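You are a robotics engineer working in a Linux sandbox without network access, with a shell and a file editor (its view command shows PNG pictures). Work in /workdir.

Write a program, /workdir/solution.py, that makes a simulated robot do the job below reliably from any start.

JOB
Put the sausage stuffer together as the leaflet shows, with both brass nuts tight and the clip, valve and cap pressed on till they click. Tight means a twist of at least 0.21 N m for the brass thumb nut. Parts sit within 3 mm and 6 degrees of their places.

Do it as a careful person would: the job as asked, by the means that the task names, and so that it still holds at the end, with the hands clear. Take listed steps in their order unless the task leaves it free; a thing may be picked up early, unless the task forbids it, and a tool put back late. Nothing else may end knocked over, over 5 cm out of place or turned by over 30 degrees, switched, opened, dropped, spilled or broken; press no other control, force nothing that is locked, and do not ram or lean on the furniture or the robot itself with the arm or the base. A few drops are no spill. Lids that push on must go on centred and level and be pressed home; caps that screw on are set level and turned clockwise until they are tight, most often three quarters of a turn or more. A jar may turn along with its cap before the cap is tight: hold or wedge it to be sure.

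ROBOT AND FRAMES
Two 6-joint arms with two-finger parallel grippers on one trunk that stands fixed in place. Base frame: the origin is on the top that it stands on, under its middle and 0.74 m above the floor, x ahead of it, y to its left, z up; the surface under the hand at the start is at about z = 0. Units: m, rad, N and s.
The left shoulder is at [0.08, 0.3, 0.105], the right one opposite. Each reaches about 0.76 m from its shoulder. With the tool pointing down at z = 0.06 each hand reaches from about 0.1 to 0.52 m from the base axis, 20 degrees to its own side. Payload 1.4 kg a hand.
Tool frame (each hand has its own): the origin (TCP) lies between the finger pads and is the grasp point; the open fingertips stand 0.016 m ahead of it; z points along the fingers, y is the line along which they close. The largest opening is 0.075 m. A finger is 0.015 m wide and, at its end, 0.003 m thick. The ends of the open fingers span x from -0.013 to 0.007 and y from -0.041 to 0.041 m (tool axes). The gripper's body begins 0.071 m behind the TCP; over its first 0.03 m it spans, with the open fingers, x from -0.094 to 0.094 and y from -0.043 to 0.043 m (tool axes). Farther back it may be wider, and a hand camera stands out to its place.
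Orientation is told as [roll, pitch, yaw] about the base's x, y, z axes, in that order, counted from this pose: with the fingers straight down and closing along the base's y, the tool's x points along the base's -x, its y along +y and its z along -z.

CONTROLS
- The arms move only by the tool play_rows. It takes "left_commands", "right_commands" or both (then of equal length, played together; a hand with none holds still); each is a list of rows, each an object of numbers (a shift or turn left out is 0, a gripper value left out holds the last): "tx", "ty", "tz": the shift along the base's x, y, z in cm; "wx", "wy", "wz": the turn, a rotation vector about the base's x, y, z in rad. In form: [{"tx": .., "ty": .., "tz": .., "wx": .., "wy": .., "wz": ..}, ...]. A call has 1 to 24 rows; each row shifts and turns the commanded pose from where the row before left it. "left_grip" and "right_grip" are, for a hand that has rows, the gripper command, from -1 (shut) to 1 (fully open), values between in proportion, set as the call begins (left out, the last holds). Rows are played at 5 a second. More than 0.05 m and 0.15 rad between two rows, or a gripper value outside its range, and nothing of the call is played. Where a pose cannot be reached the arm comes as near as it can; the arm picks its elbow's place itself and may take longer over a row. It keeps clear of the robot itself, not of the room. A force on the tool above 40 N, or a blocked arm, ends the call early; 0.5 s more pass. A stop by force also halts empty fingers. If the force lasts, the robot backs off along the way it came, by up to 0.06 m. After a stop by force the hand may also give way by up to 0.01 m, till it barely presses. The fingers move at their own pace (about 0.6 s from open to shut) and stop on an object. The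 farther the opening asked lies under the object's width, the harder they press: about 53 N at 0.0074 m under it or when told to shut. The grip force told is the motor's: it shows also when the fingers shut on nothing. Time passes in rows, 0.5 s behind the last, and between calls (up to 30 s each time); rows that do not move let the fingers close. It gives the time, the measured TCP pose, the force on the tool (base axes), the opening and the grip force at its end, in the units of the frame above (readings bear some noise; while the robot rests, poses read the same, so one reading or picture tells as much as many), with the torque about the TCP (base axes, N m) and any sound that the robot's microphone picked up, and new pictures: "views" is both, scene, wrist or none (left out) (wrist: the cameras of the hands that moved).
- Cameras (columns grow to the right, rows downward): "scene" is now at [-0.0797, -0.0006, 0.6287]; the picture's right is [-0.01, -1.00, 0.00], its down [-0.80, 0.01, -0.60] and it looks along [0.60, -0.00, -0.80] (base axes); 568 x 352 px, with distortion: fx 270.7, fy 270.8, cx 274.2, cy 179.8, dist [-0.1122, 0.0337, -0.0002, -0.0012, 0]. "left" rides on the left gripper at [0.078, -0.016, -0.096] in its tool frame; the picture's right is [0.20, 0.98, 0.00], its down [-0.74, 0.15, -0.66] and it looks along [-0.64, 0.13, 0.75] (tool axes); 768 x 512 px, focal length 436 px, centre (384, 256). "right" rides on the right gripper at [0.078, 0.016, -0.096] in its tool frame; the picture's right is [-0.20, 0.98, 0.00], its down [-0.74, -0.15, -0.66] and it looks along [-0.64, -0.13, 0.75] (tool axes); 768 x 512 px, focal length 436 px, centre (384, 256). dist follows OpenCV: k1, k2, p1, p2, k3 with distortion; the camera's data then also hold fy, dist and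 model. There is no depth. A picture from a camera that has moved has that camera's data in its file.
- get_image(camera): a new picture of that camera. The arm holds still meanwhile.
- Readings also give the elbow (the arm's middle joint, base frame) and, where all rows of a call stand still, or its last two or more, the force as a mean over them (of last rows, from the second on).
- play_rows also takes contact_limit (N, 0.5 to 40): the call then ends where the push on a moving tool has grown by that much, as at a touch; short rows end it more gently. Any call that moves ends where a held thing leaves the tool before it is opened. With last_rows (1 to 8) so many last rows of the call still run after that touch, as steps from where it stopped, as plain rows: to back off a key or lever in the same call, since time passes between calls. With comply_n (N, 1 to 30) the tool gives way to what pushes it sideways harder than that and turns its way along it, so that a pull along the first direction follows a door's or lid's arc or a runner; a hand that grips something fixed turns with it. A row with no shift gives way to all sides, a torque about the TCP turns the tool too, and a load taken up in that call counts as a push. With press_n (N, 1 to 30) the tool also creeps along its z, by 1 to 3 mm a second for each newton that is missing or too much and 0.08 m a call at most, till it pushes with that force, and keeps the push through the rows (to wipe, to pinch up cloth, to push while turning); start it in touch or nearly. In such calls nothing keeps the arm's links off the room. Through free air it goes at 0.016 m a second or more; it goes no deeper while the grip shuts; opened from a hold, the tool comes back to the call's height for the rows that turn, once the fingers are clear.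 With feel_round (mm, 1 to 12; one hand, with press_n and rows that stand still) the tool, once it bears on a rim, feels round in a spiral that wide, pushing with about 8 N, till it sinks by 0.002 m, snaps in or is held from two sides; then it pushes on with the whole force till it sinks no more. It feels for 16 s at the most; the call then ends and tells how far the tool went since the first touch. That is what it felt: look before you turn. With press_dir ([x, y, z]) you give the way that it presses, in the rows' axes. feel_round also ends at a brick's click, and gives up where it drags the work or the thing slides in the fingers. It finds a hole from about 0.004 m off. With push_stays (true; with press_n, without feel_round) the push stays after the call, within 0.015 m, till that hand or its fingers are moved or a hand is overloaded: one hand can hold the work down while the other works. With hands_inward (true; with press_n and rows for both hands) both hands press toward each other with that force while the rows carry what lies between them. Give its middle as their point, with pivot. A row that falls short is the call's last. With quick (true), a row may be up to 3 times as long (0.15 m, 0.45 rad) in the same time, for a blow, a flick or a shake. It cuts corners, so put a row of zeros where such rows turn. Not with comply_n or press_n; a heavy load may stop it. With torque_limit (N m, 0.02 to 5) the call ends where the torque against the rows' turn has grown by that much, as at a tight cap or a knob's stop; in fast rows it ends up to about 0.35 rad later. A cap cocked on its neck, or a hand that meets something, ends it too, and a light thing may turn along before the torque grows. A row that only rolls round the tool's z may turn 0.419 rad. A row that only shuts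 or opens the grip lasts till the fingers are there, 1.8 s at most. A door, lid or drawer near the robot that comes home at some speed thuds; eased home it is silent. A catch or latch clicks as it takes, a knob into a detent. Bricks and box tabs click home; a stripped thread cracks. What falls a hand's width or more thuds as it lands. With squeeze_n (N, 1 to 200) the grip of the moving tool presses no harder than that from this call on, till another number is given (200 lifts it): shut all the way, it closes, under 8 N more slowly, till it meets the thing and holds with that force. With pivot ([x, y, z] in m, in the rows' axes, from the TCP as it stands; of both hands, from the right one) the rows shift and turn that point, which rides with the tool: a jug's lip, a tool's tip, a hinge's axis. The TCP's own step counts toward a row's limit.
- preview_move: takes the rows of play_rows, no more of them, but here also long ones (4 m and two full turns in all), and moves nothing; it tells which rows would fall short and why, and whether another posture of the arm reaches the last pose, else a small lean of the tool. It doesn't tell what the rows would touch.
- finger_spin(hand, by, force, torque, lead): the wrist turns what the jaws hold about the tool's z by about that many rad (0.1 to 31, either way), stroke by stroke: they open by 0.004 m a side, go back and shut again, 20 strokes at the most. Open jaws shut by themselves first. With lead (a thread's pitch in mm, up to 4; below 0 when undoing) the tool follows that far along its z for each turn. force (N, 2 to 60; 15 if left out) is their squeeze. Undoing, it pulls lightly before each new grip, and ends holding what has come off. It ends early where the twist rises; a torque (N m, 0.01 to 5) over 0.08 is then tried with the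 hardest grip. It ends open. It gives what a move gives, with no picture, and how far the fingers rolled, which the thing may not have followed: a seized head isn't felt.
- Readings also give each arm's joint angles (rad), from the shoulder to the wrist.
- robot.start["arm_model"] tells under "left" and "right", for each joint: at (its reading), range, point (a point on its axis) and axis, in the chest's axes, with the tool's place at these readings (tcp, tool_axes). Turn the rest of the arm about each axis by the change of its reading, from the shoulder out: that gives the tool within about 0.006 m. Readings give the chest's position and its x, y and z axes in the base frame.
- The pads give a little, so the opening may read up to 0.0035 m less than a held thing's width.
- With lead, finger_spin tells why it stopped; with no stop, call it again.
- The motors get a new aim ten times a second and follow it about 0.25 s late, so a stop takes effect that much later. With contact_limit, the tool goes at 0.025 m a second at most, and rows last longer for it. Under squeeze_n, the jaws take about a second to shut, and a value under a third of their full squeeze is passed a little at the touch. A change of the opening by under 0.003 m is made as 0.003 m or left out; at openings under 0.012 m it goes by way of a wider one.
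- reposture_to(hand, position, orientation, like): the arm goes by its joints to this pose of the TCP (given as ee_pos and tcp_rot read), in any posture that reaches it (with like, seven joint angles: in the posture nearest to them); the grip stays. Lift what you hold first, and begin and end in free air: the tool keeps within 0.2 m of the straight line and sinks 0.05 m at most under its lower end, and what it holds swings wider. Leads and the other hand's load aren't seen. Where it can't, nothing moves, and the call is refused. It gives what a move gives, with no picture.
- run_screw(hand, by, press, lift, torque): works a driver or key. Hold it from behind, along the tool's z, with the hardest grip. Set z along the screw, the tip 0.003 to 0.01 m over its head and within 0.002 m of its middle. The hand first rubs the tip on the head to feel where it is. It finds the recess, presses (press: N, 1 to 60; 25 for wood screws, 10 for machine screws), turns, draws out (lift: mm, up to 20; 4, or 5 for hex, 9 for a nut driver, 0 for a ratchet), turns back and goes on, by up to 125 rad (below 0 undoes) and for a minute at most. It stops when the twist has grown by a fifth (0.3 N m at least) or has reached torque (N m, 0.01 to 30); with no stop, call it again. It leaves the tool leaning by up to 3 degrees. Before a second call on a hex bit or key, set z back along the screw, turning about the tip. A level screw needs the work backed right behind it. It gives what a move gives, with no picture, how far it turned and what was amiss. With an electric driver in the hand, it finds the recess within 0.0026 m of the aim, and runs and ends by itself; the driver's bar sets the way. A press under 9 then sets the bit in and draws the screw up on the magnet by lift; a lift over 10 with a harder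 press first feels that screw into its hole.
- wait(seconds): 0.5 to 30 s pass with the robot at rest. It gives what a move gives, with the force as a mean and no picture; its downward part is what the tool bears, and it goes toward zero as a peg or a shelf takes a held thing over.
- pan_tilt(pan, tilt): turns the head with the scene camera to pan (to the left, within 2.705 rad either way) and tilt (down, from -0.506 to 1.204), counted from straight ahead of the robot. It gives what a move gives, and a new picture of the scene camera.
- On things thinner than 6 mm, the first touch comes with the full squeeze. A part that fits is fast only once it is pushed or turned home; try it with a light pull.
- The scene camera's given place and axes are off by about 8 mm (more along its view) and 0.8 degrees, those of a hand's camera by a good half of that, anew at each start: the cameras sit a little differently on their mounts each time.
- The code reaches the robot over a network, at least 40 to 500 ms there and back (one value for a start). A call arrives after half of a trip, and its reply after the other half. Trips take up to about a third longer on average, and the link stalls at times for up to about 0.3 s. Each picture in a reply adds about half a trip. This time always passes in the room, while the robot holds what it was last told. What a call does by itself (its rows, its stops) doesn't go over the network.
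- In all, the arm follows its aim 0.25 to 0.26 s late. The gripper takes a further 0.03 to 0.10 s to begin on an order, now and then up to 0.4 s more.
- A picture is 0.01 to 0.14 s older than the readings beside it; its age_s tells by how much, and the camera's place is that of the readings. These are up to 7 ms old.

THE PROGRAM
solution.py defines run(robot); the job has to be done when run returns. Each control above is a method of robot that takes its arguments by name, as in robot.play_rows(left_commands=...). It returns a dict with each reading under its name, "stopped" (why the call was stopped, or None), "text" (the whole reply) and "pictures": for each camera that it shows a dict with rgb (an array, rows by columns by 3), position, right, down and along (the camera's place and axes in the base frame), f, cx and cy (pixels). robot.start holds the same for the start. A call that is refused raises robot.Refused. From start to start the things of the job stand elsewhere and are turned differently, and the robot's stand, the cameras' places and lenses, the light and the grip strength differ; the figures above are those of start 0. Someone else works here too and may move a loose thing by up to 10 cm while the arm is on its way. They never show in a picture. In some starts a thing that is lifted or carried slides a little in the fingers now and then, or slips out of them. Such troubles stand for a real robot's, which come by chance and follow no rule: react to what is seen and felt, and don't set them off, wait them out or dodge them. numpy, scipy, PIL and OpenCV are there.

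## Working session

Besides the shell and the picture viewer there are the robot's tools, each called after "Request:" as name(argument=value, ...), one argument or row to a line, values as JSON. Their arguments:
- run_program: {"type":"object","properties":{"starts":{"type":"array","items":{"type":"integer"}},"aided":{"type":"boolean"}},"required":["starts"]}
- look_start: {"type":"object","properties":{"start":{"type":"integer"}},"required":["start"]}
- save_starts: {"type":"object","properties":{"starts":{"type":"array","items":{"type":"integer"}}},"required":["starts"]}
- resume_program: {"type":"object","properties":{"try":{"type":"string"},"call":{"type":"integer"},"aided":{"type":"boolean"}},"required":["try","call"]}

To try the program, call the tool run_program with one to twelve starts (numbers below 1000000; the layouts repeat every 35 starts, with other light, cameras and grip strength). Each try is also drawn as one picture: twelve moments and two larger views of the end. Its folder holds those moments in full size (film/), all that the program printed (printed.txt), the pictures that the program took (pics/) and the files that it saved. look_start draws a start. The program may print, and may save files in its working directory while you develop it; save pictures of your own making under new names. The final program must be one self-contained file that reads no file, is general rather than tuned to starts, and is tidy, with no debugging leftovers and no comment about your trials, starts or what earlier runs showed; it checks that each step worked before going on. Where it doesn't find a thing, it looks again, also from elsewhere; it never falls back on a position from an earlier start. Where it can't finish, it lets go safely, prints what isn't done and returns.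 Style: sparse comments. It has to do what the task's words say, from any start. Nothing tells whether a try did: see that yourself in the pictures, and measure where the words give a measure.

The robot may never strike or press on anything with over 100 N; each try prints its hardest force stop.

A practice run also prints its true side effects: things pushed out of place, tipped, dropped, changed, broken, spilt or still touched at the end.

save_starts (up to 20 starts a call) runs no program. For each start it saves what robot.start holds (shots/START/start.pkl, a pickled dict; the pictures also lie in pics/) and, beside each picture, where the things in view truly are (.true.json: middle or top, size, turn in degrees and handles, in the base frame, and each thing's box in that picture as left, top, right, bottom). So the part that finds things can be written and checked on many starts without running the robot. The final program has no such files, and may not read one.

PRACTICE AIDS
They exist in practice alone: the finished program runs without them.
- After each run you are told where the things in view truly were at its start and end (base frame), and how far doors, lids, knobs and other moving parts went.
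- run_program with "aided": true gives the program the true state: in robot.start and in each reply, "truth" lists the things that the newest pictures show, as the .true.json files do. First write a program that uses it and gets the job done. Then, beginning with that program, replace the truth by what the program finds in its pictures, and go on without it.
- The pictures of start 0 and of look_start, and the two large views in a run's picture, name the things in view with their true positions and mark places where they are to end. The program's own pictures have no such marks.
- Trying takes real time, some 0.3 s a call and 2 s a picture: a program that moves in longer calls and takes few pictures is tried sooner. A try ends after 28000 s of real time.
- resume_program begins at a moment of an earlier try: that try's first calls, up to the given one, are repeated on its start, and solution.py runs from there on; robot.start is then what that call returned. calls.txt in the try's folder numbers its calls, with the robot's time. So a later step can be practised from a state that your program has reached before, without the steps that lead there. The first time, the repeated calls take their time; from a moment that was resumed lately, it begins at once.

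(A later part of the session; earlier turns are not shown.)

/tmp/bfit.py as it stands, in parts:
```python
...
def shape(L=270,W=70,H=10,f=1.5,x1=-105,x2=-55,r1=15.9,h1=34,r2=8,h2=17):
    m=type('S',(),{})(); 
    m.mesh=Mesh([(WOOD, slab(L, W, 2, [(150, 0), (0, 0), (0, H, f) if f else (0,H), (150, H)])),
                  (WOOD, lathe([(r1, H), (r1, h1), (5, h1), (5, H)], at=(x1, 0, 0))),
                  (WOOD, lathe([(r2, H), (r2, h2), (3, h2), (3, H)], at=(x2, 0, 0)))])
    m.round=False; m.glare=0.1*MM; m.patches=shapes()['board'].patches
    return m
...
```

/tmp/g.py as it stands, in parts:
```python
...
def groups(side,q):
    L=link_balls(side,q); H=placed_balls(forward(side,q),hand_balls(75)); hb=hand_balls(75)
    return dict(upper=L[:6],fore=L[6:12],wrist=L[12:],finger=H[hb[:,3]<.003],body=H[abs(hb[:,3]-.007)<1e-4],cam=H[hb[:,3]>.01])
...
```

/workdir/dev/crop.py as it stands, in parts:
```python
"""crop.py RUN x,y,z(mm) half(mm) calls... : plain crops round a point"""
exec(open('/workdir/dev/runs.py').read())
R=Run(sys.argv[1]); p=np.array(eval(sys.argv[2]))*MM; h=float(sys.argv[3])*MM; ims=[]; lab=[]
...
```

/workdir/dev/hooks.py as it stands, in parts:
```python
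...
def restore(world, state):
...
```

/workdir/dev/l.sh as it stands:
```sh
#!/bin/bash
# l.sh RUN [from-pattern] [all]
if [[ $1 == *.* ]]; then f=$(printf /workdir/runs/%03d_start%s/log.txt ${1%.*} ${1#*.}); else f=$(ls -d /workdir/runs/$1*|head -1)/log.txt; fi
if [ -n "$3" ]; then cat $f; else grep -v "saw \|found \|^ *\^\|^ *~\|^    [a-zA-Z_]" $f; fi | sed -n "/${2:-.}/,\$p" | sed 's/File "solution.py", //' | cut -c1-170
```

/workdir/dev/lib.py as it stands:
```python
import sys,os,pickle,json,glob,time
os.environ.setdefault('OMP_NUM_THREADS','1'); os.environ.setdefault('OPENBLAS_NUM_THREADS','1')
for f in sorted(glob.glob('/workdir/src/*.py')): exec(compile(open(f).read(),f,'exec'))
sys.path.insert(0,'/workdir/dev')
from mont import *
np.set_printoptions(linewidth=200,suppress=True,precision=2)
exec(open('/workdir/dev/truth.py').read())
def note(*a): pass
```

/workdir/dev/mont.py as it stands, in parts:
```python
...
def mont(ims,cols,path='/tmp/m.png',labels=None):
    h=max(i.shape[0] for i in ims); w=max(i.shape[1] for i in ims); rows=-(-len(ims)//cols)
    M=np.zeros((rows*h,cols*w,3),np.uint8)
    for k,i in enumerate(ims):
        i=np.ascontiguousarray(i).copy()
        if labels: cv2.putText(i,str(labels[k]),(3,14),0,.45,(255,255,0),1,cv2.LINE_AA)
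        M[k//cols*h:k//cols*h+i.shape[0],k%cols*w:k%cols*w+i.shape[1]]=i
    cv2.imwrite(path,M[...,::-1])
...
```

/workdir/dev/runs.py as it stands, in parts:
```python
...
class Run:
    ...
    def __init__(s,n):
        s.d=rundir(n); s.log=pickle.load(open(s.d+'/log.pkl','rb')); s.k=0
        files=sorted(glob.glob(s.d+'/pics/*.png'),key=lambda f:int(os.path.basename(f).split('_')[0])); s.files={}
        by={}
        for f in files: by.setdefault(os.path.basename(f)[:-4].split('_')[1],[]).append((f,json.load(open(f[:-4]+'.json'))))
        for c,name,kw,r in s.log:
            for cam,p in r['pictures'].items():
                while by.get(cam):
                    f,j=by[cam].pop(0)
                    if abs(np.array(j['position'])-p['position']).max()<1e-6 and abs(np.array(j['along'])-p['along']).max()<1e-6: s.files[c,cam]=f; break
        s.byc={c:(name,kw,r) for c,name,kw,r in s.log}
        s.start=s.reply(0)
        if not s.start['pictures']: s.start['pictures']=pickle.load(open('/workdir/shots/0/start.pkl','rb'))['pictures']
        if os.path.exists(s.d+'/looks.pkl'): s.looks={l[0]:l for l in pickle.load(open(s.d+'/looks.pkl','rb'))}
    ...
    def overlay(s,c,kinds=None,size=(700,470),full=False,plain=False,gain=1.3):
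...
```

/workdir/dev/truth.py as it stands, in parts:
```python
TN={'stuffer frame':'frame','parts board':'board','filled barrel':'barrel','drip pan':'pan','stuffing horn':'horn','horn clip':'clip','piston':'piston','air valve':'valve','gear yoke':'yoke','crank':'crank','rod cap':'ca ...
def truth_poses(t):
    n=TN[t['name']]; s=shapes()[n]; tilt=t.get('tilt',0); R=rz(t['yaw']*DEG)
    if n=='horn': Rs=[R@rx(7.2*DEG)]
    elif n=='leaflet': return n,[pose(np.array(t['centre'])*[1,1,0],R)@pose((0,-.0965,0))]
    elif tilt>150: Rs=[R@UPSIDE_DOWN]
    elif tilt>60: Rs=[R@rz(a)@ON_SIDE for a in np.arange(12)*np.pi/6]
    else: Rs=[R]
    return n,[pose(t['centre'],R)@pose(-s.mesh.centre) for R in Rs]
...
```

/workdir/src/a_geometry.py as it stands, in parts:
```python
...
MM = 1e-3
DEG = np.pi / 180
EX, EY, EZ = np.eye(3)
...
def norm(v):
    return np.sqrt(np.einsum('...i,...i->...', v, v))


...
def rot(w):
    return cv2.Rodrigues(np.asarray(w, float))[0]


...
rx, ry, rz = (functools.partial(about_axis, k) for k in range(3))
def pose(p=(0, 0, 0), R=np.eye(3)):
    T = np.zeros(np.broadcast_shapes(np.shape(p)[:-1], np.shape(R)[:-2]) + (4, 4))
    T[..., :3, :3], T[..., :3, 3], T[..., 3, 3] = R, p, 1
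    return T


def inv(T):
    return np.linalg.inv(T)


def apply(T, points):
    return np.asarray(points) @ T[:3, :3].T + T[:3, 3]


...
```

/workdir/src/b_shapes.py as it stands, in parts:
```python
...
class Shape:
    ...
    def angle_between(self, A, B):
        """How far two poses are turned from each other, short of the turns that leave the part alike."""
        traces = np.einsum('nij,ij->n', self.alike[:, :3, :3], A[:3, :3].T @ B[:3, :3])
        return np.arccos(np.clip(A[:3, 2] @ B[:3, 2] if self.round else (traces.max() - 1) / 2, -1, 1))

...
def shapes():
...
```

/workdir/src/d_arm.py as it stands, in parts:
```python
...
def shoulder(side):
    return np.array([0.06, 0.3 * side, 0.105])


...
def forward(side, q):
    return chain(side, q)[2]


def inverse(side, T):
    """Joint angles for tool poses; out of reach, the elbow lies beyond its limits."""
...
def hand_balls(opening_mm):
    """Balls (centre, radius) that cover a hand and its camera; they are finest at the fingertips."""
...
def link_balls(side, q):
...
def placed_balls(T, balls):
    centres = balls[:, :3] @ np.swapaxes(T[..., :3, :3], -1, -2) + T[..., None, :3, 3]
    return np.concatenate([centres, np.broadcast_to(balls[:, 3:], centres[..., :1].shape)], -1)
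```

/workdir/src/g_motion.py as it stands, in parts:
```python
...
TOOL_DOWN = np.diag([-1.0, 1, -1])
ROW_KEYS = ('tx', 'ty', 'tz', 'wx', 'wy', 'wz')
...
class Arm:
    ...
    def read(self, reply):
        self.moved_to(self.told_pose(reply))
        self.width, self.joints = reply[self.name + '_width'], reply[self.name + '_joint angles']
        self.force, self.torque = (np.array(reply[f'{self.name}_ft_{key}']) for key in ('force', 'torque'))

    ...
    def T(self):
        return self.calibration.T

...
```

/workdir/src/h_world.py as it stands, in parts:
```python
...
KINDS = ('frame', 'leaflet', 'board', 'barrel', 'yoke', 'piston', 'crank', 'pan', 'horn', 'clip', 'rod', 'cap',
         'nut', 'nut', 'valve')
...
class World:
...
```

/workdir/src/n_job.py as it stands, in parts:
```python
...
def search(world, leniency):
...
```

```bash
cd /workdir && cat > dev/t.py <<'E'
"""t.py RUN : troubles and true end errors of each start of a run"""
exec(open('/workdir/dev/runs.py').read())
SEAT=dict(pan=((0,-115,14),),barrel=((0,0,14),),horn=((0,-46,37.3),),clip=((0,-48.5,46.2),),piston=((0,0,87),),valve=((24.4,0,105),),yoke=((0,0,143.8),),rod=((0,0,99.3),),cap=((0,0,218.3),),crank=((16,-43.9,172),),nut=((-70,0,153.6),(70,0,153.6)))
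for d in sorted(glob.glob('/workdir/runs/%03d_start*'%int(sys.argv[1])),key=lambda d:int(d.split('start')[1])):
    out=[]; step=''; last=None
    for l in open(d+'/log.txt'):
        if '=====' in l: step=l.split('=====')[1].strip()
        m=re.search(r'(#\d+) \d+s +(?:TROUBLE (.{0,42})|(LOST \w+)|reply: .*passed its limit (at \d+ N))',l)
        if m:
            t=next(g for g in m.groups()[1:] if g).replace('the ','')
            if t!=last: out.append('%s%s %s'%(step+':' if step else '',m[1],t)); step=''
            last=t
    tr={}
    for c,name,kw,r in pickle.load(open(d+'/log.pkl','rb')):
        for t in r.get('truth') or []:
            if t['name'] in TN: tr[t['name'],'nut' in t['name'] and tuple(np.round(np.array(t['centre'])/0.05))]=t
    err=[]
    if tr:
        F=truth_poses(tr['stuffer frame',False])[1][0]
        for t in tr.values():
            k=TN[t['name']]
            if k in SEAT:
                sh=shapes()[k]; T=inv(F)@truth_poses(t)[1][0]
                dist=min(norm(apply(T,sh.mesh.centre)-apply(pose(np.array(s)*MM),sh.mesh.centre)) for s in SEAT[k])/MM
                ang=sh.angle_between(T,np.eye(4))/DEG if not t['tilt'] else t['tilt']
                if dist<15 and (dist>2.2 or ang>3): err.append('%s %.1fmm %.0f°%s'%(k,dist,ang,'t'*bool(t['tilt'])))
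    print(d.split('start')[1],'|','; '.join(out),'||',', '.join(err))
E
python3 dev/t.py 29 | sed 's/|.*||/||/'; cat dev/truth.py | head -40; dev/l.sh 29.0 "= clip" all | head -40
```

```text
0 || pan 2.3mm 0°
1 || barrel 2.7mm 2°, horn 1.4mm 7°, piston 2.6mm 8°, yoke 2.5mm 1°, rod 2.7mm 0°, crank 1.7mm 5°t, valve 4.0mm 0°, cap 2.7mm 0°
2 || horn 2.2mm 1°t, yoke 2.3mm 0°, crank 1.8mm 5°t, valve 2.4mm 0°
3 || barrel 2.5mm 1°
4 || barrel 3.8mm 2°t
5 || horn 2.8mm 1°t, piston 2.0mm 6°, yoke 2.3mm 0°, crank 2.2mm 5°t, valve 3.2mm 0°
6 || barrel 2.3mm 1°, horn 2.3mm 1°t, piston 1.5mm 9°, crank 1.9mm 5°t, valve 4.5mm 0°
7 || horn 0.2mm 7°
8 || barrel 2.2mm 2°, crank 2.1mm 5°t, valve 2.5mm 0°, horn 2.8mm 1°t
9 || horn 1.0mm 7°, piston 2.2mm 0°, valve 2.3mm 0°
10 || barrel 2.3mm 2°, horn 2.2mm 1°t, piston 1.7mm 6°, valve 2.8mm 0°, crank 1.9mm 5°t, nut 13.8mm 1°t
11 || horn 2.2mm 1°t, yoke 2.3mm 0°, crank 1.8mm 5°t
TN={'stuffer frame':'frame','parts board':'board','filled barrel':'barrel','drip pan':'pan','stuffing horn':'horn','horn clip':'clip','piston':'piston','air valve':'valve','gear yoke':'yoke','crank':'crank','rod cap':'cap','brass thumb nut':'nut','toothed rod':'rod','leaflet':'leaflet'}
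def truth_poses(t):
    n=TN[t['name']]; s=shapes()[n]; tilt=t.get('tilt',0); R=rz(t['yaw']*DEG)
    if n=='horn': Rs=[R@rx(7.2*DEG)]
    elif n=='leaflet': return n,[pose(np.array(t['centre'])*[1,1,0],R)@pose((0,-.0965,0))]
    elif tilt>150: Rs=[R@UPSIDE_DOWN]
    elif tilt>60: Rs=[R@rz(a)@ON_SIDE for a in np.arange(12)*np.pi/6]
    else: Rs=[R]
    return n,[pose(t['centre'],R)@pose(-s.mesh.centre) for R in Rs]
def show(pic,items,size=(400,300),gain=1.3,rot180=True,blockers=(),box=None):
    px=np.concatenate([Edges(pic,m,T,[b for b in list(items)+list(blockers) if b[0] is not m]).pixels for m,T in items]+[np.zeros((0,2))])
    if box is None and not len(px): box=(0,0,*pic.size)
    lo,hi=(px.min(0)-15,px.max(0)+15) if box is None else (np.array(box[:2]),np.array(box[2:]))
    c=(lo+hi)/2; w,h=size; s=min(w/(hi-lo)[0],h/(hi-lo)[1],5)
    im=crop(pic.rgb,c,w,h,s,rot=False,gain=gain).copy()
    for u in (px-c)*s+[w/2,h/2]: cv2.circle(im,tuple((u*16).astype(int)),12,(0,255,0),-1,cv2.LINE_AA,4)
    return im[::-1,::-1] if rot180 else im
def why(w,arm,T,opening,ignore=()):
    balls=np.r_[placed_balls(T,hand_balls(round(opening/MM))),link_balls(arm.side,inverse(arm.side,T))[2:]]
    d={'floor':(balls[:,2]-balls[:,3]).min()}
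    for b in w.bodies:
        if b.known and b not in ignore:
            g=b.shape.distance(apply(inv(b.T),balls[:,:3]))-balls[:,3]; d[b.kind+str(w.bodies.index(b))]=g.min()
    k=sorted(d,key=d.get)[:2]; return ' '.join('%s %.1f'%(n,d[n]/MM) for n in k)+' all %.1f'%(w.clearance(arm,T[None],opening,ignore=ignore)[0]/MM)
COL={RED:(190,50,40),STEEL:(170,170,175),MEAT:(200,110,100),WHITE:(240,240,240),BLUE:(50,90,220),BRASS:(200,160,40),BLACK:(60,60,60),WOOD:(210,170,110),PAPER:(230,230,230),HOLE:(20,20,20)}
def render(items,eye,at,size=(500,400),f=700):
    z=unit(np.subtract(at,eye)); x=unit(np.cross(z,EZ+1e-3*EX)); C=inv(pose(eye,np.c_[x,np.cross(z,x),z]))
    im=np.full((size[1],size[0],3),120,np.uint8); zb=np.full(size[::-1],9.)
    for m,T in items:
        M=C@T; q=apply(M,m.quads); n=m.normals@M[:3,:3].T
        for Q,N,c in zip(q,n,m.colours):
            if (Q[:,2]<.02).any() or N@Q[0]>=0: continue
            px=Q[:,:2]/Q[:,2:]*f+np.array(size)/2; lo=np.clip(np.floor(px.min(0)).astype(int),0,size); hi=np.clip(np.ceil(px.max(0)).astype(int)+1,0,size)
            if (hi<=lo).any(): continue
            mk=np.zeros((hi-lo)[::-1],np.uint8); cv2.fillConvexPoly(mk,((px-lo)*8).round().astype(np.int32),1,8,3)
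            yy,xx=np.nonzero(mk); yy+=lo[1]; xx+=lo[0]
            d=(N@Q[0])/np.minimum(N[0]*(xx-size[0]/2)/f+N[1]*(yy-size[1]/2)/f+N[2],-1e-6); k=d<zb[yy,xx]
            zb[yy[k],xx[k]]=d[k]; im[yy[k],xx[k]]=np.array(COL[c])*(.55+.45*abs(N@unit((.3,-.6,-.7))))
    return im
def scene(w): return [(b.shape.mesh,b.T) for b in w.bodies if b.known]
#320 576s ===== clip
#322 579s move clip left False
#331 600s       saw clip sup 0.88 col 0.64 len 376 sur 1.8  [0.1 -0.6 0.0 | 0.0 0.0 0.0]
#331 600s pick clip [-0.6 0.1 0.1 | -0.0 0.0 -0.0] opening 66.00
#333 603s       saw clip sup 0.87 col 0.79 len 497 sur 0.6  [-0.1 0.2 -0.0 | 0.0 0.0 -0.1]
#333 603s pick clip [-0.4 0.0 0.1 | 0.0 0.1 0.1] opening 66.00
#335 607s at grasp [-0.22  0.04  0.21]
#336 609s width 51.00 52
#338 610s       saw clip sup 0.86 col 0.79 len 514 sur 0.9  [0.2 -0.2 0.1 | 0.4 -0.0 0.2]
#344 622s       MISSED board sup 0.40 col 0.62 len 509 sur 9.6  
#344 622s TROUBLE the clip does not show in the hand
#344 622s TROUBLE a pose is out of reach
#344 622s TROUBLE a pose is out of reach
#344 622s TROUBLE a pose is out of reach
#344 622s TROUBLE a pose is out of reach
#344 622s TROUBLE a pose is out of reach
#344 622s Traceback (most recent call last):
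  line 2794, in run
    _run(Recorder(robot))
    ~~~~^^^^^^^^^^^^^^^^^
  line 2614, in run
    do_step(world, step)
    ~~~~~~~^^^^^^^^^^^^^
  line 2761, in do_step
    _do_step(world, step)
    ~~~~~~~~^^^^^^^^^^^^^
  line 2596, in do_step
    if advance(world, step):
       ~~~~~~~^^^^^^^^^^^^^
  line 2565, in advance
    clear_hands(world)
    ~~~~~~~~~~~^^^^^^^
  line 2556, in clear_hands
    arm.glide(shifted(arm.T, lift_for(world, body)), 0.005, **GENTLY)
    ~~~~~~~~~^^^^^^^^^^^^^^^^^^^^^^^^^^^^^^^^^^^^^^^^^^^^^^^^^^^^^^^^
  line 1084, in glide
    return self.follow(line(self.T, goal, step), **options)
           ~~~~~~~~~~~^^^^^^^^^^^^^^^^^^^^^^^^^^^^^^^^^^^^^
  line 1065, in follow
    return self.steer([self.calibration.reading_for(T) for T in poses], **options)
```

```bash
cd /workdir && python3 - <<'E'
exec(open('/workdir/dev/runs.py').read())
for n in ('29.0','29.6','29.8'):
    R=Run(n); print(n,[c for c in R.looks if (n=='29.0' and c>335) or (n=='29.6' and (518<c<545 or 625<c<645)) or (n=='29.8' and 220<c<235)])
E
dev/l.sh 29.6 "= yoke" all | grep -v "saw [a-x]" | head -32; dev/l.sh 29.6 "= first nut" all | head -24;  dev/l.sh 29.8 "= horn" all | head -24
```

```text
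29.0 [338, 343, 344]
29.6 [524, 525, 531, 532, 537, 538, 628, 632, 633, 638, 643]
29.8 [230, 231]
#480 1022s ===== yoke
#482 1026s move yoke right True
#489 1039s       saw yoke sup 0.81 col 0.86 len 1762 sur 6.1  [-0.0 0.2 -0.0 | -0.1 0.0 -0.1]
#489 1039s pick yoke [-0.1 0.1 0.1 | 0.0 -0.1 0.0] opening 67.60
#491 1043s       saw yoke sup 0.82 col 0.81 len 2028 sur 5.4  [-0.0 0.0 -0.1 | -0.1 0.0 0.0]
#491 1043s pick yoke [-0.1 0.1 0.1 | 0.0 -0.2 -0.1] opening 67.60
#493 1047s at grasp [-0.84 -0.45 -0.03]
#494 1049s width 53.90 53.60
#496 1051s       saw yoke sup 0.74 col 0.79 len 2282 sur 0.2  [-0.2 -0.1 0.0 | -0.2 0.2 -0.2]
#499 1055s       saw yoke sup 0.79 col 0.66 len 2160 sur 9.8  [0.1 -0.9 -3.0 | -2.1 -0.1 -0.1]
#503 1062s put down [1.09 0.51 0.44]
#506 1066s       saw yoke sup 0.82 col 0.74 len 1938 sur 0.2  [0.2 -0.3 -0.1 | -0.1 0.0 0.1]
#507 1066s move yoke left False
#515 1083s       saw yoke sup 0.86 col 0.66 len 1915 sur 7.6  [-0.4 -0.1 0.0 | 0.3 -0.1 0.2]
#515 1083s pick yoke [0.1 0.3 -0.1 | -0.0 -0.2 -0.2] opening 67.60
#517 1087s       saw yoke sup 0.81 col 0.59 len 2640 sur 4.0  [0.5 0.5 0.0 | 0.1 -0.1 -0.1]
#517 1087s pick yoke [-0.2 0.1 0.1 | 0.1 -0.4 -0.1] opening 67.60
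#521 1094s at grasp [ 0.27 -1.03 -0.54]
#522 1096s width 53.90 53.60
#524 1098s       MISSED yoke sup 0.18 col 0.22 len 3045 sur 5.0  
#525 1098s       MISSED yoke sup 0.15 col 0.38 len 2875 sur 17.0  
#525 1098s TROUBLE the yoke does not show in the hand
#531 1120s       MISSED yoke sup 0.15 col 0.26 len 2609 sur 15.6  
#532 1120s       MISSED yoke sup 0.16 col 0.28 len 2435 sur 6.3  
#532 1120s TROUBLE the yoke does not show in the hand
#537 1133s       MISSED yoke sup 0.10 col 0.44 len 2331 sur 8.5  
#538 1133s       MISSED yoke sup 0.11 col 0.43 len 2403 sur 5.2  
#538 1133s TROUBLE the yoke does not show in the hand
#541 1145s    reply: stopped in row 17 (left hand): the held thing left the tool; the commanded pose is now the measured one
#542 1146s TROUBLE the left arm was stopped on its way: stopped in row 17 (left hand): the held thing left the tool; the commanded pose is now the measured one
#542 1146s LOST yoke
#543 1146s       cand yoke sup 0.54 col 0.47 len 582 sur 1.6 shown 0.99 apart 0.94 [397.91 366.5   22.41]
#613 1248s ===== first nut
#614 1248s move rod right True
#620 1266s       saw rod sup 0.45 col 0.69 len 341 sur 2.2  [0.1 0.5 -0.0 | -0.0 0.0 -0.0]
#620 1266s pick rod [-0.0 -0.4 0.1 | 0.0 0.0 0.0] opening 32.00
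#623 1270s       saw rod sup 0.52 col 0.64 len 474 sur 2.2  [-0.5 -0.3 -0.0 | -0.0 -0.0 0.0]
#623 1270s pick rod [-0.1 0.0 0.5 | 0.0 0.0 0.0] opening 32.00
#625 1275s at grasp [ 0.84 -0.41  0.44]
#626 1276s width 11.00 12
#628 1278s       saw rod sup 0.45 col 0.51 len 461 sur 0.7  [1.7 -0.4 -0.2 | -0.3 -0.7 -0.0]
#632 1289s       MISSED pan sup 0.00 col 0.00 len 0 sur 0.0  
#632 1289s       MISSED rod sup 0.25 col 0.61 len 455 sur 7.1  
#633 1289s       MISSED rod sup 0.24 col 0.71 len 461 sur 6.9  
#633 1289s TROUBLE the rod does not show in the hand
#638 1303s       saw rod sup 0.51 col 0.46 len 458 sur 1.1  [-0.8 -0.1 -6.1 | -0.3 0.1 0.0]
#640 1307s put down [-0.17 -0.57 -1.76]
#643 1311s       MISSED barrel sup 0.16 col 0.76 len 121 sur 0.4  
#643 1311s       MISSED yoke sup 0.14 col 0.46 len 1145 sur 0.3  
#643 1311s       MISSED leaflet sup 0.67 col 0.80 len 691 sur 29.6  
#643 1311s TROUBLE the rod is not where it was
#643 1311s LOST rod
#647 1319s search [ 0.44 -0.02  0.  ] right
#648 1319s       cand rod sup 0.67 col 0.72 len 82 sur 0.5 shown 0.38 apart 0.99 [517.29  -3.2    5.99]
#648 1319s       cand rod sup 0.52 col 0.65 len 279 sur 1.0 shown 0.84 apart 1.00 [422.08  -4.59  74.71]
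#650 1325s search [ 0.54 -0.05  0.  ] right
#177 414s ===== horn
#178 414s move horn left True
#182 426s       saw horn sup 0.88 col 0.97 len 606 sur 1.5  [-0.5 -0.3 0.0 | -0.0 0.0 0.2]
#182 426s pick horn [-0.0 -0.0 -0.0 | 0.1 0.0 -0.3] opening 26.00
#184 430s       saw horn sup 0.80 col 0.56 len 771 sur 2.9  [0.5 -0.2 0.1 | 0.0 -0.0 -0.1]
#184 430s pick horn [0.2 -0.5 -0.0 | 0.1 -0.0 -0.2] opening 26.00
#188 436s at grasp [ 0.06 -0.11  0.03]
#189 437s width 14.30 16
#191 439s       saw horn sup 0.84 col 0.54 len 329 sur 14.4  [0.2 1.9 -1.9 | -3.4 -0.2 -0.7]
#195 449s       saw horn sup 0.88 col 0.59 len 333 sur 1.5  [-0.2 -0.1 0.5 | -0.2 -0.5 0.2]
#198 454s put down [-0.1  -0.27  0.12]
#201 458s       saw horn sup 0.83 col 0.79 len 761 sur 1.0  [0.7 -0.2 0.2 | 0.2 -0.1 -0.0]
#202 458s move horn left True
#207 469s       saw horn sup 0.85 col 0.86 len 598 sur 6.1  [-1.5 -0.1 -0.2 | -0.2 -0.0 -0.1]
#207 469s pick horn [-0.0 -1.6 0.0 | 0.0 -0.2 0.1] opening 36.00
#209 472s       saw horn sup 0.80 col 0.67 len 822 sur 2.3  [-0.2 -0.4 -0.1 | -0.2 -0.0 0.0]
#209 472s pick horn [-0.4 -1.7 0.1 | -0.0 -0.4 0.0] opening 36.00
#212 478s at grasp [ 0.48 -0.37 -0.08]
#213 479s width 14.90 16
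#215 481s       saw horn sup 0.78 col 0.55 len 794 sur 0.6  [0.0 0.2 0.0 | 0.0 -0.1 0.3]
#218 485s       saw horn sup 0.75 col 0.46 len 801 sur 0.0  [0.0 0.0 0.0 | -0.0 0.0 -0.0]
#223 492s    reply: stopped in row 2 (left hand): the force on the tool changed by as much as was asked
#224 492s put down [-0.95 -0.91  5.79]
#225 494s TROUBLE something is in the way of the horn
```

```bash
cd /workdir && python3 - <<'E'
exec(open('/workdir/dev/runs.py').read())
ims=[];lab=[]
for n,c,k in (('29.0',343,'f'),('29.6',517,'f'),('29.6',524,'f'),('29.6',632,'f'),('29.6',643,'f'),('29.8',230,'f')):
    R=Run(n); ims.append(R.overlay(c,None,(600,400),full=True)); lab.append('%s %d'%(n,c))
mont(ims,3,labels=lab)
E
```

```text
(no output)
```

View /tmp/m.png

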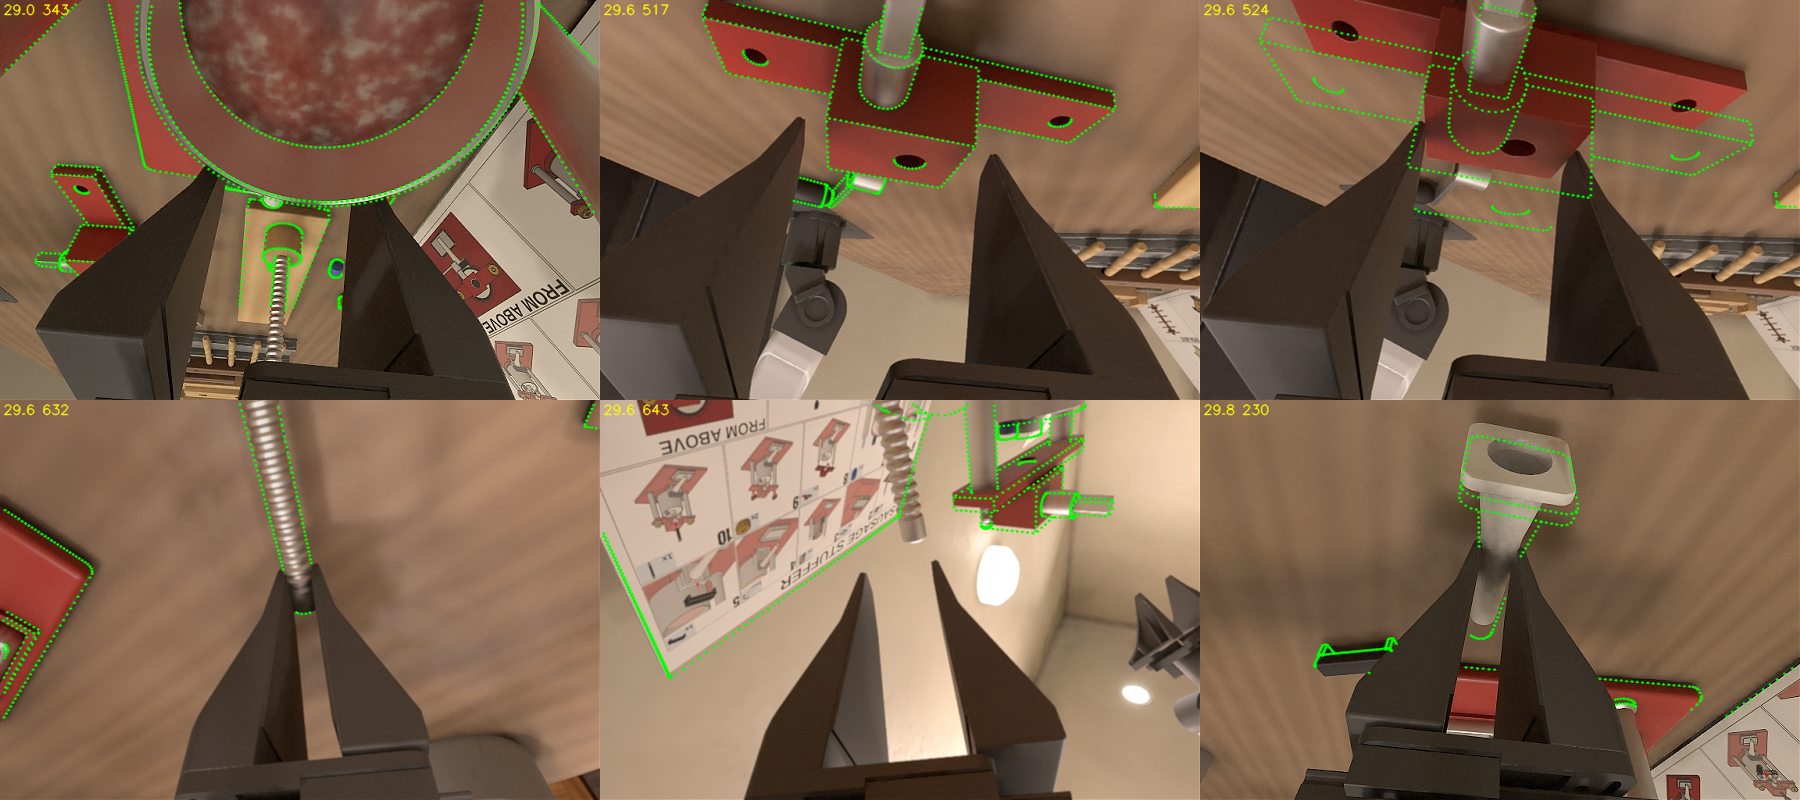

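```bash
cd /workdir && cat > dev/slide.py <<'E'
"""slide.py RUN... : true in-hand shifts of held parts between looks"""
exec(open('/workdir/dev/runs.py').read())
for n in sys.argv[1:]:
    R=Run(n); prev=None; out=[]; w=World(R)
    for c in sorted(R.looks):
        _,name,focus,st0,st1,widths=R.looks[c]
        restore(w,pickle.loads(pickle.dumps(dict(st1,P=st0['P'])))); arm=w.arms[name=='right']
        if not arm.held:
            if not any(a.held for a in w.arms):
                ts=[t for t in R.byc[c][2].get('truth') or [] if focus and TN.get(t['name'])==KINDS[focus[0]]]
                prev=None
                if ts: b=w.bodies[focus[0]]; t=min(ts,key=lambda t:norm(b.middle-t['centre'])); off=b.middle-t['centre']
            continue
        b=arm.held; ts=[t for t in R.byc[c][2].get('truth') or [] if TN.get(t['name'])==b.kind]
        if not ts: continue
        t=min(ts,key=lambda t:norm(b.middle-t['centre']))
        before=arm.T@st0['bodies'][w.bodies.index(b)][0]
        moved=(b.middle-apply(before,b.shape.mesh.centre))@arm.T[:3,:3]/MM; ang=b.shape.angle_between(before,b.T)/DEG
        e=(t['centre']-b.middle+(off if prev is None else prev))@arm.T[:3,:3]/MM; prev=b.middle-t['centre']
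        if norm(moved)>2.5 or ang>5 or norm(e)>6: out.append('#%d %s est(%.0f %.0f %.0f|%.0f°) resid(%.0f %.0f %.0f)'%(c,b.kind,*moved,ang,*e))
    print(n,'; '.join(out))
E
python3 dev/slide.py 29.{0,1,2,3,4,5} > /tmp/r1.txt & python3 dev/slide.py 29.{6,7,8,9,10,11} > /tmp/r2.txt; wait; cat /tmp/r1.txt /tmp/r2.txt | cut -c1-900
```

```text
29.0 
29.1 #250 horn est(-0 -0 0|8°) resid(-0 0 0)
29.2 #520 valve est(0 1 1|6°) resid(-1 0 2); #556 yoke est(2 0 4|2°) resid(-2 -0 -5)
29.3 #143 barrel est(-4 0 3|5°) resid(0 -0 0)
29.4 #261 horn est(-0 -0 1|12°) resid(1 0 2); #265 horn est(-1 -1 3|24°) resid(-1 -0 3); #269 horn est(0 2 2|4°) resid(2 -1 -4)
29.5 
29.6 #214 barrel est(1 0 2|1°) resid(1 1 0); #524 yoke est(0 0 0|0°) resid(14 0 20); #580 yoke est(-0 -0 0|0°) resid(4 -0 5); #595 yoke est(-0 -2 0|0°) resid(-4 0 -6); #638 rod est(6 0 2|0°) resid(-6 0 -1); #1023 rod est(3 -0 -1|2°) resid(-3 -1 -0)
29.7 
29.8 #191 horn est(-2 0 -2|3°) resid(-1 0 -2); #230 horn est(0 0 -0|0°) resid(3 1 6); #236 horn est(3 0 7|1°) resid(-3 -0 -7); #289 horn est(-0 -0 1|9°) resid(1 -3 -3); #845 nut est(0 1 -1|9°) resid(0 -1 0)
29.9 #263 barrel est(-3 2 4|4°) resid(1 1 0); #369 clip est(0 0 1|7°) resid(2 -1 -2)
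29.10 #905 crank est(0 0 0|5°) resid(0 -0 1)
29.11 #330 piston est(-0 0 0|0°) resid(-7 0 4); #403 valve est(-0 -0 1|1°) resid(4 -0 -6); #457 yoke est(-0 -0 0|0°) resid(2 -7 -4); #497 nut est(0 0 -0|0°) resid(5 0 -8); #635 nut est(0 0 -0|0°) resid(4 6 -3); #944 crank est(0 0 -0|0°) resid(-0 8 -1)
```

```bash
cd /workdir && dev/l.sh 29.4 "= horn" | grep -v "reply\|pick" | head -48 | cut -c1-110; dev/l.sh 29.9 "= rod" | grep -v "reply\|pick" | head -40| cut -c1-110
```

```text
#180 429s ===== horn
#181 429s move horn left False
#193 457s at grasp [ 0.59 -0.21  0.08]
#194 458s width 17.90 21
#207 482s       MISSED frame sup 0.73 col 0.69 len 2012 sur 43.5  
#207 482s       MISSED rod sup 0.29 col 0.75 len 402 sur 1.9  
#207 482s       MISSED cap sup 0.71 col 0.70 len 217 sur 28.1  
#207 482s       MISSED board sup 0.38 col 0.55 len 643 sur 2.4  
#208 482s look horn [-0.4 -0.5 40.3 | -0.1 -0.0 -0.5]
#210 486s       MISSED frame sup 0.41 col 0.75 len 1851 sur 12.0  
#210 486s       MISSED rod sup 0.25 col 0.74 len 391 sur 0.4  
#210 486s       MISSED cap sup 0.17 col 0.66 len 234 sur 0.2  
#210 486s       MISSED board sup 0.37 col 0.56 len 640 sur 1.0  
#211 486s look horn [0.5 -0.2 37.6 | -0.2 -0.0 -0.2]
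#213 491s       MISSED pan sup 0.36 col 0.84 len 705 sur 10.1  
#213 491s       MISSED horn sup 0.34 col 0.62 len 780 sur 16.2  
#214 491s look horn [1.4 2.7 33.6 | 7.3 -0.3 0.4]
#214 491s probe False in by 0.28
#217 496s look horn [-0.5 1.4 41.3 | 0.6 -0.4 -0.1]
#219 499s       MISSED pan sup 0.23 col 0.86 len 589 sur 3.7  
#220 499s look horn [-0.2 0.8 37.2 | 0.1 0.1 -0.1]
#224 505s look horn [-0.1 0.4 31.2 | 2.6 0.1 -0.0]
#224 505s probe True in by 2.75
#228 511s look horn [-0.5 0.4 3.7 | 1.0 0.2 -0.1]
#228 511s slid True
#231 515s look horn [-0.3 1.1 3.5 | 0.8 0.0 -0.1]
#231 515s slid False
#234 521s look horn [-2.7 -0.8 41.3 | -0.2 0.6 0.4]
#237 525s look horn [0.1 -0.9 35.3 | -0.1 0.0 -0.0]
#241 530s look horn [-0.1 -0.3 33.2 | 0.3 0.1 -0.2]
#241 530s probe True in by 0.79
#245 535s look horn [-0.8 -0.2 41.3 | -0.1 -0.2 -0.1]
#248 539s look horn [0.5 -0.4 35.4 | -0.2 -0.1 -0.1]
#252 544s look horn [1.0 0.1 34.0 | 1.4 0.1 -0.2]
#252 544s probe True in by -0.01
#255 547s look horn [-1.1 0.6 41.7 | 0.1 -0.0 0.2]
#258 551s look horn [0.3 0.6 35.4 | 0.0 0.1 0.0]
#262 556s look horn [4.2 6.1 43.3 | 11.6 2.5 -0.5]
#262 556s probe True in by -9.52
#266 578s look horn [1.9 4.8 38.6 | 22.3 12.1 2.1]
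#266 578s felt [1.9 4.8 38.6 | 22.3 12.1 2.1]
#270 584s look horn [-0.3 -6.1 41.0 | -2.6 -6.3 1.8]
#273 588s look horn [-4.9 -5.0 40.5 | -1.1 -1.6 -0.1]
#277 593s look horn [-4.6 -7.5 38.5 | -1.6 -2.8 -0.1]
#277 593s probe True in by -4.43
#280 597s look horn [-1.8 -2.7 40.5 | 0.3 -2.8 -0.6]
#280 597s TROUBLE a pose is out of reach
#280 597s TROUBLE a pose is out of reach
#1099 2028s ===== rod
#1100 2028s move rod right False
#1104 2032s       MISSED barrel sup 0.31 col 0.61 len 151 sur 0.2  
#1111 2042s at grasp [-0.33  0.43 -0.68]
#1112 2043s width 10.90 12
#1125 2062s look rod [-4.6 6.4 94.0 | 1.5 1.4 -0.0]
#1128 2064s look rod [-0.8 2.8 95.0 | 0.7 0.2 -0.0]
#1132 2068s look rod [2.6 -2.1 85.0 | -0.5 -0.6 -0.0]
#1132 2068s probe True in by 4.44
#1137 2077s look rod [-4.9 5.7 22.5 | 2.4 1.9 0.0]
#1137 2077s slid True
#1141 2080s look rod [-3.6 4.4 23.3 | 1.9 1.3 0.0]
#1141 2080s slid True
#1147 2090s look rod [3.4 -7.4 95.0 | -1.5 -1.1 0.0]
#1150 2093s look rod [2.4 -1.6 89.1 | -0.6 -0.4 -0.0]
#1154 2096s look rod [2.7 -1.4 91.4 | -0.6 -0.6 -0.0]
#1154 2096s probe True in by -1.94
#1158 2099s look rod [0.6 -1.5 93.7 | -0.3 -0.3 0.0]
#1161 2102s look rod [1.4 -0.2 92.2 | -0.3 -0.1 -0.0]
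#1165 2105s look rod [0.5 0.8 92.9 | -0.1 0.0 0.0]
#1165 2105s probe True in by -3.37
#1169 2108s look rod [-0.9 2.0 98.5 | 0.4 0.2 0.0]
#1172 2111s look rod [1.3 0.2 89.9 | -0.3 -0.4 -0.0]
#1175 2114s look rod [1.3 -1.1 81.7 | -0.4 -0.6 0.0]
#1175 2114s probe False in by 7.75
#1179 2122s look rod [-1.7 1.8 22.7 | 0.7 0.6 -0.0]
#1179 2122s slid True
#1183 2125s look rod [-2.2 2.3 22.5 | 1.0 0.7 -0.0]
#1183 2125s slid True
#1187 2130s look rod [0.0 0.9 22.4 | 0.2 -1.2 -0.0]
#1188 2130s move rod right False
#1191 2137s TROUBLE a pose is out of reach
#1192 2137s move rod right False
#1193 2137s TROUBLE a pose is out of reach
#1194 2137s move rod right False
#1195 2137s TROUBLE a pose is out of reach
#1196 2137s move rod right False
#1197 2137s TROUBLE a pose is out of reach
#1198 2137s move rod right False
#1199 2137s TROUBLE a pose is out of reach
```

```bash
cd /workdir && dev/l.sh 29.3 "= horn" | grep -v "pick\|MISSED\|look\|reply" | head -22 | cut -c1-330; grep -m3 -A1 barred runs/029_start3/log.txt | cut -c1-400; cat src/d_arm.py
```

```text
#218 482s ===== horn
#219 482s move horn left False
#223 492s barred left left hand would fall short: row 21, 22, 23, 24 (row 21: the arm would meet the robot's body; short by 0.007 m and 0.035 rad; no clear posture reache
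#224 492s barred left left hand would fall short: row 23, 24 (row 23: the arm would meet the robot's body; short by 0.006 m and 0.0 rad; no clear posture reaches the last
#225 492s barred left left hand would fall short: row 23, 24 (row 23: the arm would meet the robot's body; short by 0.061 m and 0.262 rad; no clear posture reaches the la
#226 492s barred left left hand would fall short: row 20, 22, 23, 24 (row 20: the arm would meet the robot's body; short by 0.006 m and 0.07 rad; no clear posture reaches
#226 492s TROUBLE the left arm would meet the robot
#229 500s inspect horn left
#230 500s move horn left False
#231 500s barred left left hand would fall short: row 24 (row 24: the arm would meet the robot's body; short by 0.018 m and 0.105 rad; no clear posture reaches the last p
#231 500s TROUBLE the left arm would meet the robot
#234 508s inspect horn left
#235 508s move horn left False
#237 508s barred left left hand would fall short: row 10, 11 (row 10: the arm would meet the robot's body; short by 0.074 m and 0.035 rad; another posture of the arm reac
#237 508s TROUBLE the left arm would meet the robot
#240 516s inspect horn left
#241 516s move horn left False
#250 533s at grasp [ 0.39 -0.13 -0.09]
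#251 534s width 14.40 16
#270 561s probe False in by 5.80
#273 566s slid False
#277 571s ===== clip
#223 492s barred left left hand would fall short: row 21, 22, 23, 24 (row 21: the arm would meet the robot's body; short by 0.007 m and 0.035 rad; no clear posture reaches the last pose from here; it does with the tool tur
#224 492s    reply: left hand would fall short: row 23, 24 (row 23: the arm would meet the robot's body; short by 0.006 m and 0.0 rad; no clear posture reaches the last pose from here; it does with the tool turned by [-0.175, 0.052, -0.192] rad about the base axes)
#224 492s barred left left hand would fall short: row 23, 24 (row 23: the arm would meet the robot's body; short by 0.006 m and 0.0 rad; no clear posture reaches the last pose from here; it does with the tool turned by [-0
#225 492s    reply: left hand would fall short: row 23, 24 (row 23: the arm would meet the robot's body; short by 0.061 m and 0.262 rad; no clear posture reaches the last pose from here; it does with the tool turned by [-0.175, 0.052, -0.192] rad about the base axes)
#225 492s barred left left hand would fall short: row 23, 24 (row 23: the arm would meet the robot's body; short by 0.061 m and 0.262 rad; no clear posture reaches the last pose from here; it does with the tool turned by [
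#226 492s    reply: left hand would fall short: row 20, 22, 23, 24 (row 20: the arm would meet the robot's body; short by 0.006 m and 0.07 rad; no clear posture reaches the last pose from here; it does with the tool turned by [-0.175, 0.052, -0.192] rad about the base axes)


# ---------------------------------------------------------------- the arms' geometry

LOW = np.array([-2.583, -1.536, 0.38, -1.536, 0.035, -2.059])
HIGH = np.array([3.019, 2.059, 3.054, 1.536, 3.107, 2.059])
STRETCH = np.array([0, 0, 0.1, 0, 0, 0])
LINKS = np.array([[0.02, 0, 0], [0, 0, 0.264], [-0.06, 0, 0.245], [0, 0, 0.0741], [0, 0, 0], [0.044, 0, 0.1662]])
FULL_OPENING = 0.075
# Cross-sections of a finger: z, back and front x, inner and outer offset from the pad (mm)
FINGER = np.array([(-59, -65.8, 8.9, 2.3, 24.6), (-13.8, -27.4, 8.1, 0, 6.4), (11.5, -9.7, 7.6, 0, 2.2),
                   (14, -3.1, 7.1, -0.5, 1.8)])


def shoulder(side):
    return np.array([0.06, 0.3 * side, 0.105])


def chain(side, q):
    """The joints' points (the last is the TCP), their axes and the tool's pose."""
    turns = (rz(-side * q[..., 0]), ry(q[..., 1]), ry(q[..., 2]), ry(q[..., 3]),
             rx(-side * (q[..., 4] - np.pi / 2)), rz(-side * q[..., 5]))
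    R, points, axes = np.eye(3), [shoulder(side) + 0 * q[..., :1]], []
    for turn, link, axis in zip(turns, LINKS, (-side * EZ, EY, EY, EY, -side * EX, -side * EZ)):
        R = R @ turn
        axes.append(R @ axis)
        points.append(points[-1] + R @ link)
    return np.stack(points, -2), np.stack(axes, -2), pose(points[-1], R)


def forward(side, q):
    return chain(side, q)[2]


def inverse(side, T):
    """Joint angles for tool poses; out of reach, the elbow lies beyond its limits."""
    w = T[..., :3, 3] - T[..., :3, :3] @ LINKS[5] - shoulder(side)
    heading = np.arctan2(w[..., 1], w[..., 0])
    M = rz(-heading) @ T[..., :3, :3]
    pitch = np.arctan2(M[..., 0, 2], M[..., 2, 2]) % (2 * np.pi)
    u = norm(w[..., :2]) - LINKS[0, 0] - LINKS[3, 2] * np.sin(pitch)
    v = w[..., 2] - LINKS[3, 2] * np.cos(pitch)
    upper, fore = norm(LINKS[1:3])
    cosine = (u * u + v * v - upper ** 2 - fore ** 2) / (2 * upper * fore)
    bend = np.arccos(np.clip(cosine, -1, 1)) - np.sqrt(2 * np.maximum(cosine - 1, 0))
    lift = np.arctan2(u, v) - np.arctan2(fore * np.sin(bend), upper + fore * cosine)
    elbow = bend + np.arctan2(-LINKS[2, 0], LINKS[2, 2])
    return np.stack([-side * heading, lift, elbow, pitch - lift - elbow,
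                     np.pi / 2 + side * np.arcsin(np.clip(M[..., 1, 2], -1, 1)),
                     -side * np.arctan2(M[..., 1, 0], M[..., 1, 1])], -1)


def gravity_torques(points, axes):
    middles = (points[1:6] + points[2:7]) / 2
    moments = np.cross(middles[None] - points[:6, None], -9.81 * EZ) * np.array([1.47, 0.98, 0.47, 0.4, 0.6])[:, None]
    return (np.einsum('jkc,jc->jk', moments, axes) * np.triu(np.ones((6, 5)), -1)).sum(1)


def finger_lofts(opening, sections=FINGER):
    lofts = []
    for s in (-1, 1):
        pad = opening / MM / 2
        rings = [[(front, s * (pad + inner), z), (front, s * (pad + outer), z),
                  (back, s * (pad + 0.4 * inner + 0.6 * outer), z), (back, s * (pad + inner), z)][::s]
                 for z, back, front, inner, outer in sections]
        lofts.append((BLACK, np.array(rings + [[np.mean(rings[-1], 0)] * 4])))
    return lofts


HAND_BODY = [(BLACK, box(-70, 10, -62, 62, -77, -54)), (BLACK, box(-94, -15, -43, 43, -101, -71)),
             (BLACK, lathe([(0, -200), (32, -200), (32, -77), (0, -77)], at=(-44, 0, 0), n=12))]


@functools.lru_cache(200)
def hand_mesh(opening_mm):
    return Mesh(finger_lofts(opening_mm * MM) + HAND_BODY)


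@functools.lru_cache(200)
def hand_balls(opening_mm):
    """Balls (centre, radius) that cover a hand and its camera; they are finest at the fingertips."""
    sections = np.r_[FINGER[:2], [(10, -13, 7.5, 0, 3.2), (16, -8, 7, 0, 3)]]
    fingers = Mesh(finger_lofts(opening_mm * MM, sections))
    fine, coarse = fingers.surface(3.5 * MM)[0], fingers.surface(9 * MM)[0]
    groups = [(fine[fine[:, 2] > -0.012], 0), (coarse[coarse[:, 2] <= -0.012], 2 * MM),
              (Mesh(HAND_BODY).surface(20 * MM)[0], 7 * MM),
              ([(x, y, -0.1) for x in (0.02, 0.05, 0.078) for y in (-0.016, 0.016)], 20 * MM)]
    return np.concatenate([np.c_[p, np.full(len(p), r)] for p, r in groups])


def link_balls(side, q):
    points = chain(side, q)[0]
    forearm = points[..., 2, :] + (rz(-side * q[..., 0]) @ ry(q[..., 1] + q[..., 2]))[..., 0] * LINKS[2, 0]
    spans = ((points[..., 1, :], points[..., 2, :], 0.05), (forearm, points[..., 3, :], 0.042),
             (points[..., 3, :], points[..., 4, :], 0.042))
    return np.stack([np.concatenate([a + (b - a) * t, r + 0 * a[..., :1]], -1)
                     for a, b, r in spans for t in np.linspace(0, 1, 6)], -2)


def placed_balls(T, balls):
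    centres = balls[:, :3] @ np.swapaxes(T[..., :3, :3], -1, -2) + T[..., None, :3, 3]
    return np.concatenate([centres, np.broadcast_to(balls[:, 3:], centres[..., :1].shape)], -1)
```

```bash
cd /workdir && cat > dev/barred.py <<'E'
exec(open('/workdir/dev/runs.py').read())
np.set_printoptions(linewidth=200,suppress=True,precision=2)
def features(side,q,qo,gap=60):
    T=forward(side,q); hb=placed_balls(T,hand_balls(gap)); lb=link_balls(side,q); ob=np.r_[link_balls(-side,qo),placed_balls(forward(-side,qo),hand_balls(gap))]
    d=lambda A,B:(norm(A[:,None,:3]-B[:,:3])-A[:,None,3]-B[:,3]).min()
    base=lambda s:np.array([(*(shoulder(s)-z*EZ),0.055) for z in (-0.02,0.02,0.06,0.1)])
    mast=np.array([(-0.05,0,z,0.07) for z in np.arange(0,0.7,0.03)]); al=np.r_[hb,lb[6:]]
    return dict(own=d(hb,base(side)),upper=d(hb,lb[:6]),fore=d(hb[-6:],lb[6:12]),other=d(al,ob),obase=d(al,base(-side)),mast=d(al,mast))
rows=[]
for d in sorted(glob.glob('/workdir/runs/0%s_start*'%sys.argv[1])):
    L=pickle.load(open(d+'/log.pkl','rb')); last=None
    for c,name,kw,r in L:
        if 'time_s' in r: last=r
        if name!='preview_move': continue
        m=re.search(r'\(row (\d+): ([^;]*)',r['text']); nm=list(kw)[0].split('_')[0]; side=1 if nm=='left' else -1
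        def told(n):
            a,b,g=last[n+'_tcp_rot']; return pose(last[n+'_ee_pos'],rz(g)@ry(b)@rx(a)@TOOL_DOWN)
        T=told(nm); qo=inverse(-side,told('left' if side<0 else 'right'))
        for k,row in enumerate(kw[nm+'_commands'],1):
            v=np.array([row[x] for x in ROW_KEYS]); T=pose(T[:3,3]+v[:3]/100,rot(v[3:])@T[:3,:3])
            if m and k==int(m[1]):
                f=features(side,inverse(side,T),qo); k=sorted(f,key=f.get)[:2]
                print(d.split('_start')[1],c,nm[0],m[2][-18:],inverse(side,T),T[:3,3],' '.join('%s %.0f'%(x,f[x]/MM) for x in k)); break
E
python3 dev/barred.py 29 | cut -c1-150
```

```text
11 200 l t the robot's body [ 0.82 -0.61  2.8   0.57  2.29  0.88] [0.23 0.24 0.01] own 15 upper 26
3 223 l t the robot's body [-0.46 -0.69  2.5   0.84  1.1  -0.58] [0.25 0.33 0.09] upper -5 own 8
3 224 l t the robot's body [-0.64 -0.77  2.54  0.89  0.92 -0.8 ] [0.24 0.34 0.09] upper -5 own 11
3 225 l t the robot's body [-0.59 -0.86  2.62  0.81  0.83 -0.76] [0.24 0.32 0.09] upper -7 own 7
3 226 l t the robot's body [-0.78 -0.74  2.52  1.02  0.88 -0.96] [0.22 0.35 0.09] upper -8 own 8
3 231 l t the robot's body [-0.68 -0.83  2.66  0.85  0.88 -0.82] [0.23 0.33 0.07] upper -10 own -1
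3 237 l t the robot's body [-0.28 -0.53  2.7   0.46  1.21 -0.5 ] [0.27 0.32 0.02] upper 23 own 24
3 283 r t the robot's body [1.47 0.41 1.82 0.22 1.74 0.29] [0.12 0.17 0.03] mast 28 obase 35
3 295 r t the robot's body [1.5  0.43 1.8  0.25 1.81 0.27] [0.12 0.17 0.03] mast 20 obase 32
3 303 r t the robot's body [1.5  0.43 1.8  0.26 1.81 0.27] [0.12 0.17 0.03] mast 20 obase 32
3 313 r t the robot's body [1.5  0.43 1.8  0.25 1.81 0.27] [0.12 0.17 0.03] mast 20 obase 32
3 321 r t the robot's body [1.5  0.43 1.8  0.25 1.81 0.27] [0.12 0.17 0.03] mast 20 obase 32
3 331 r t the robot's body [1.5  0.43 1.8  0.25 1.81 0.27] [0.12 0.17 0.03] mast 20 obase 32
```

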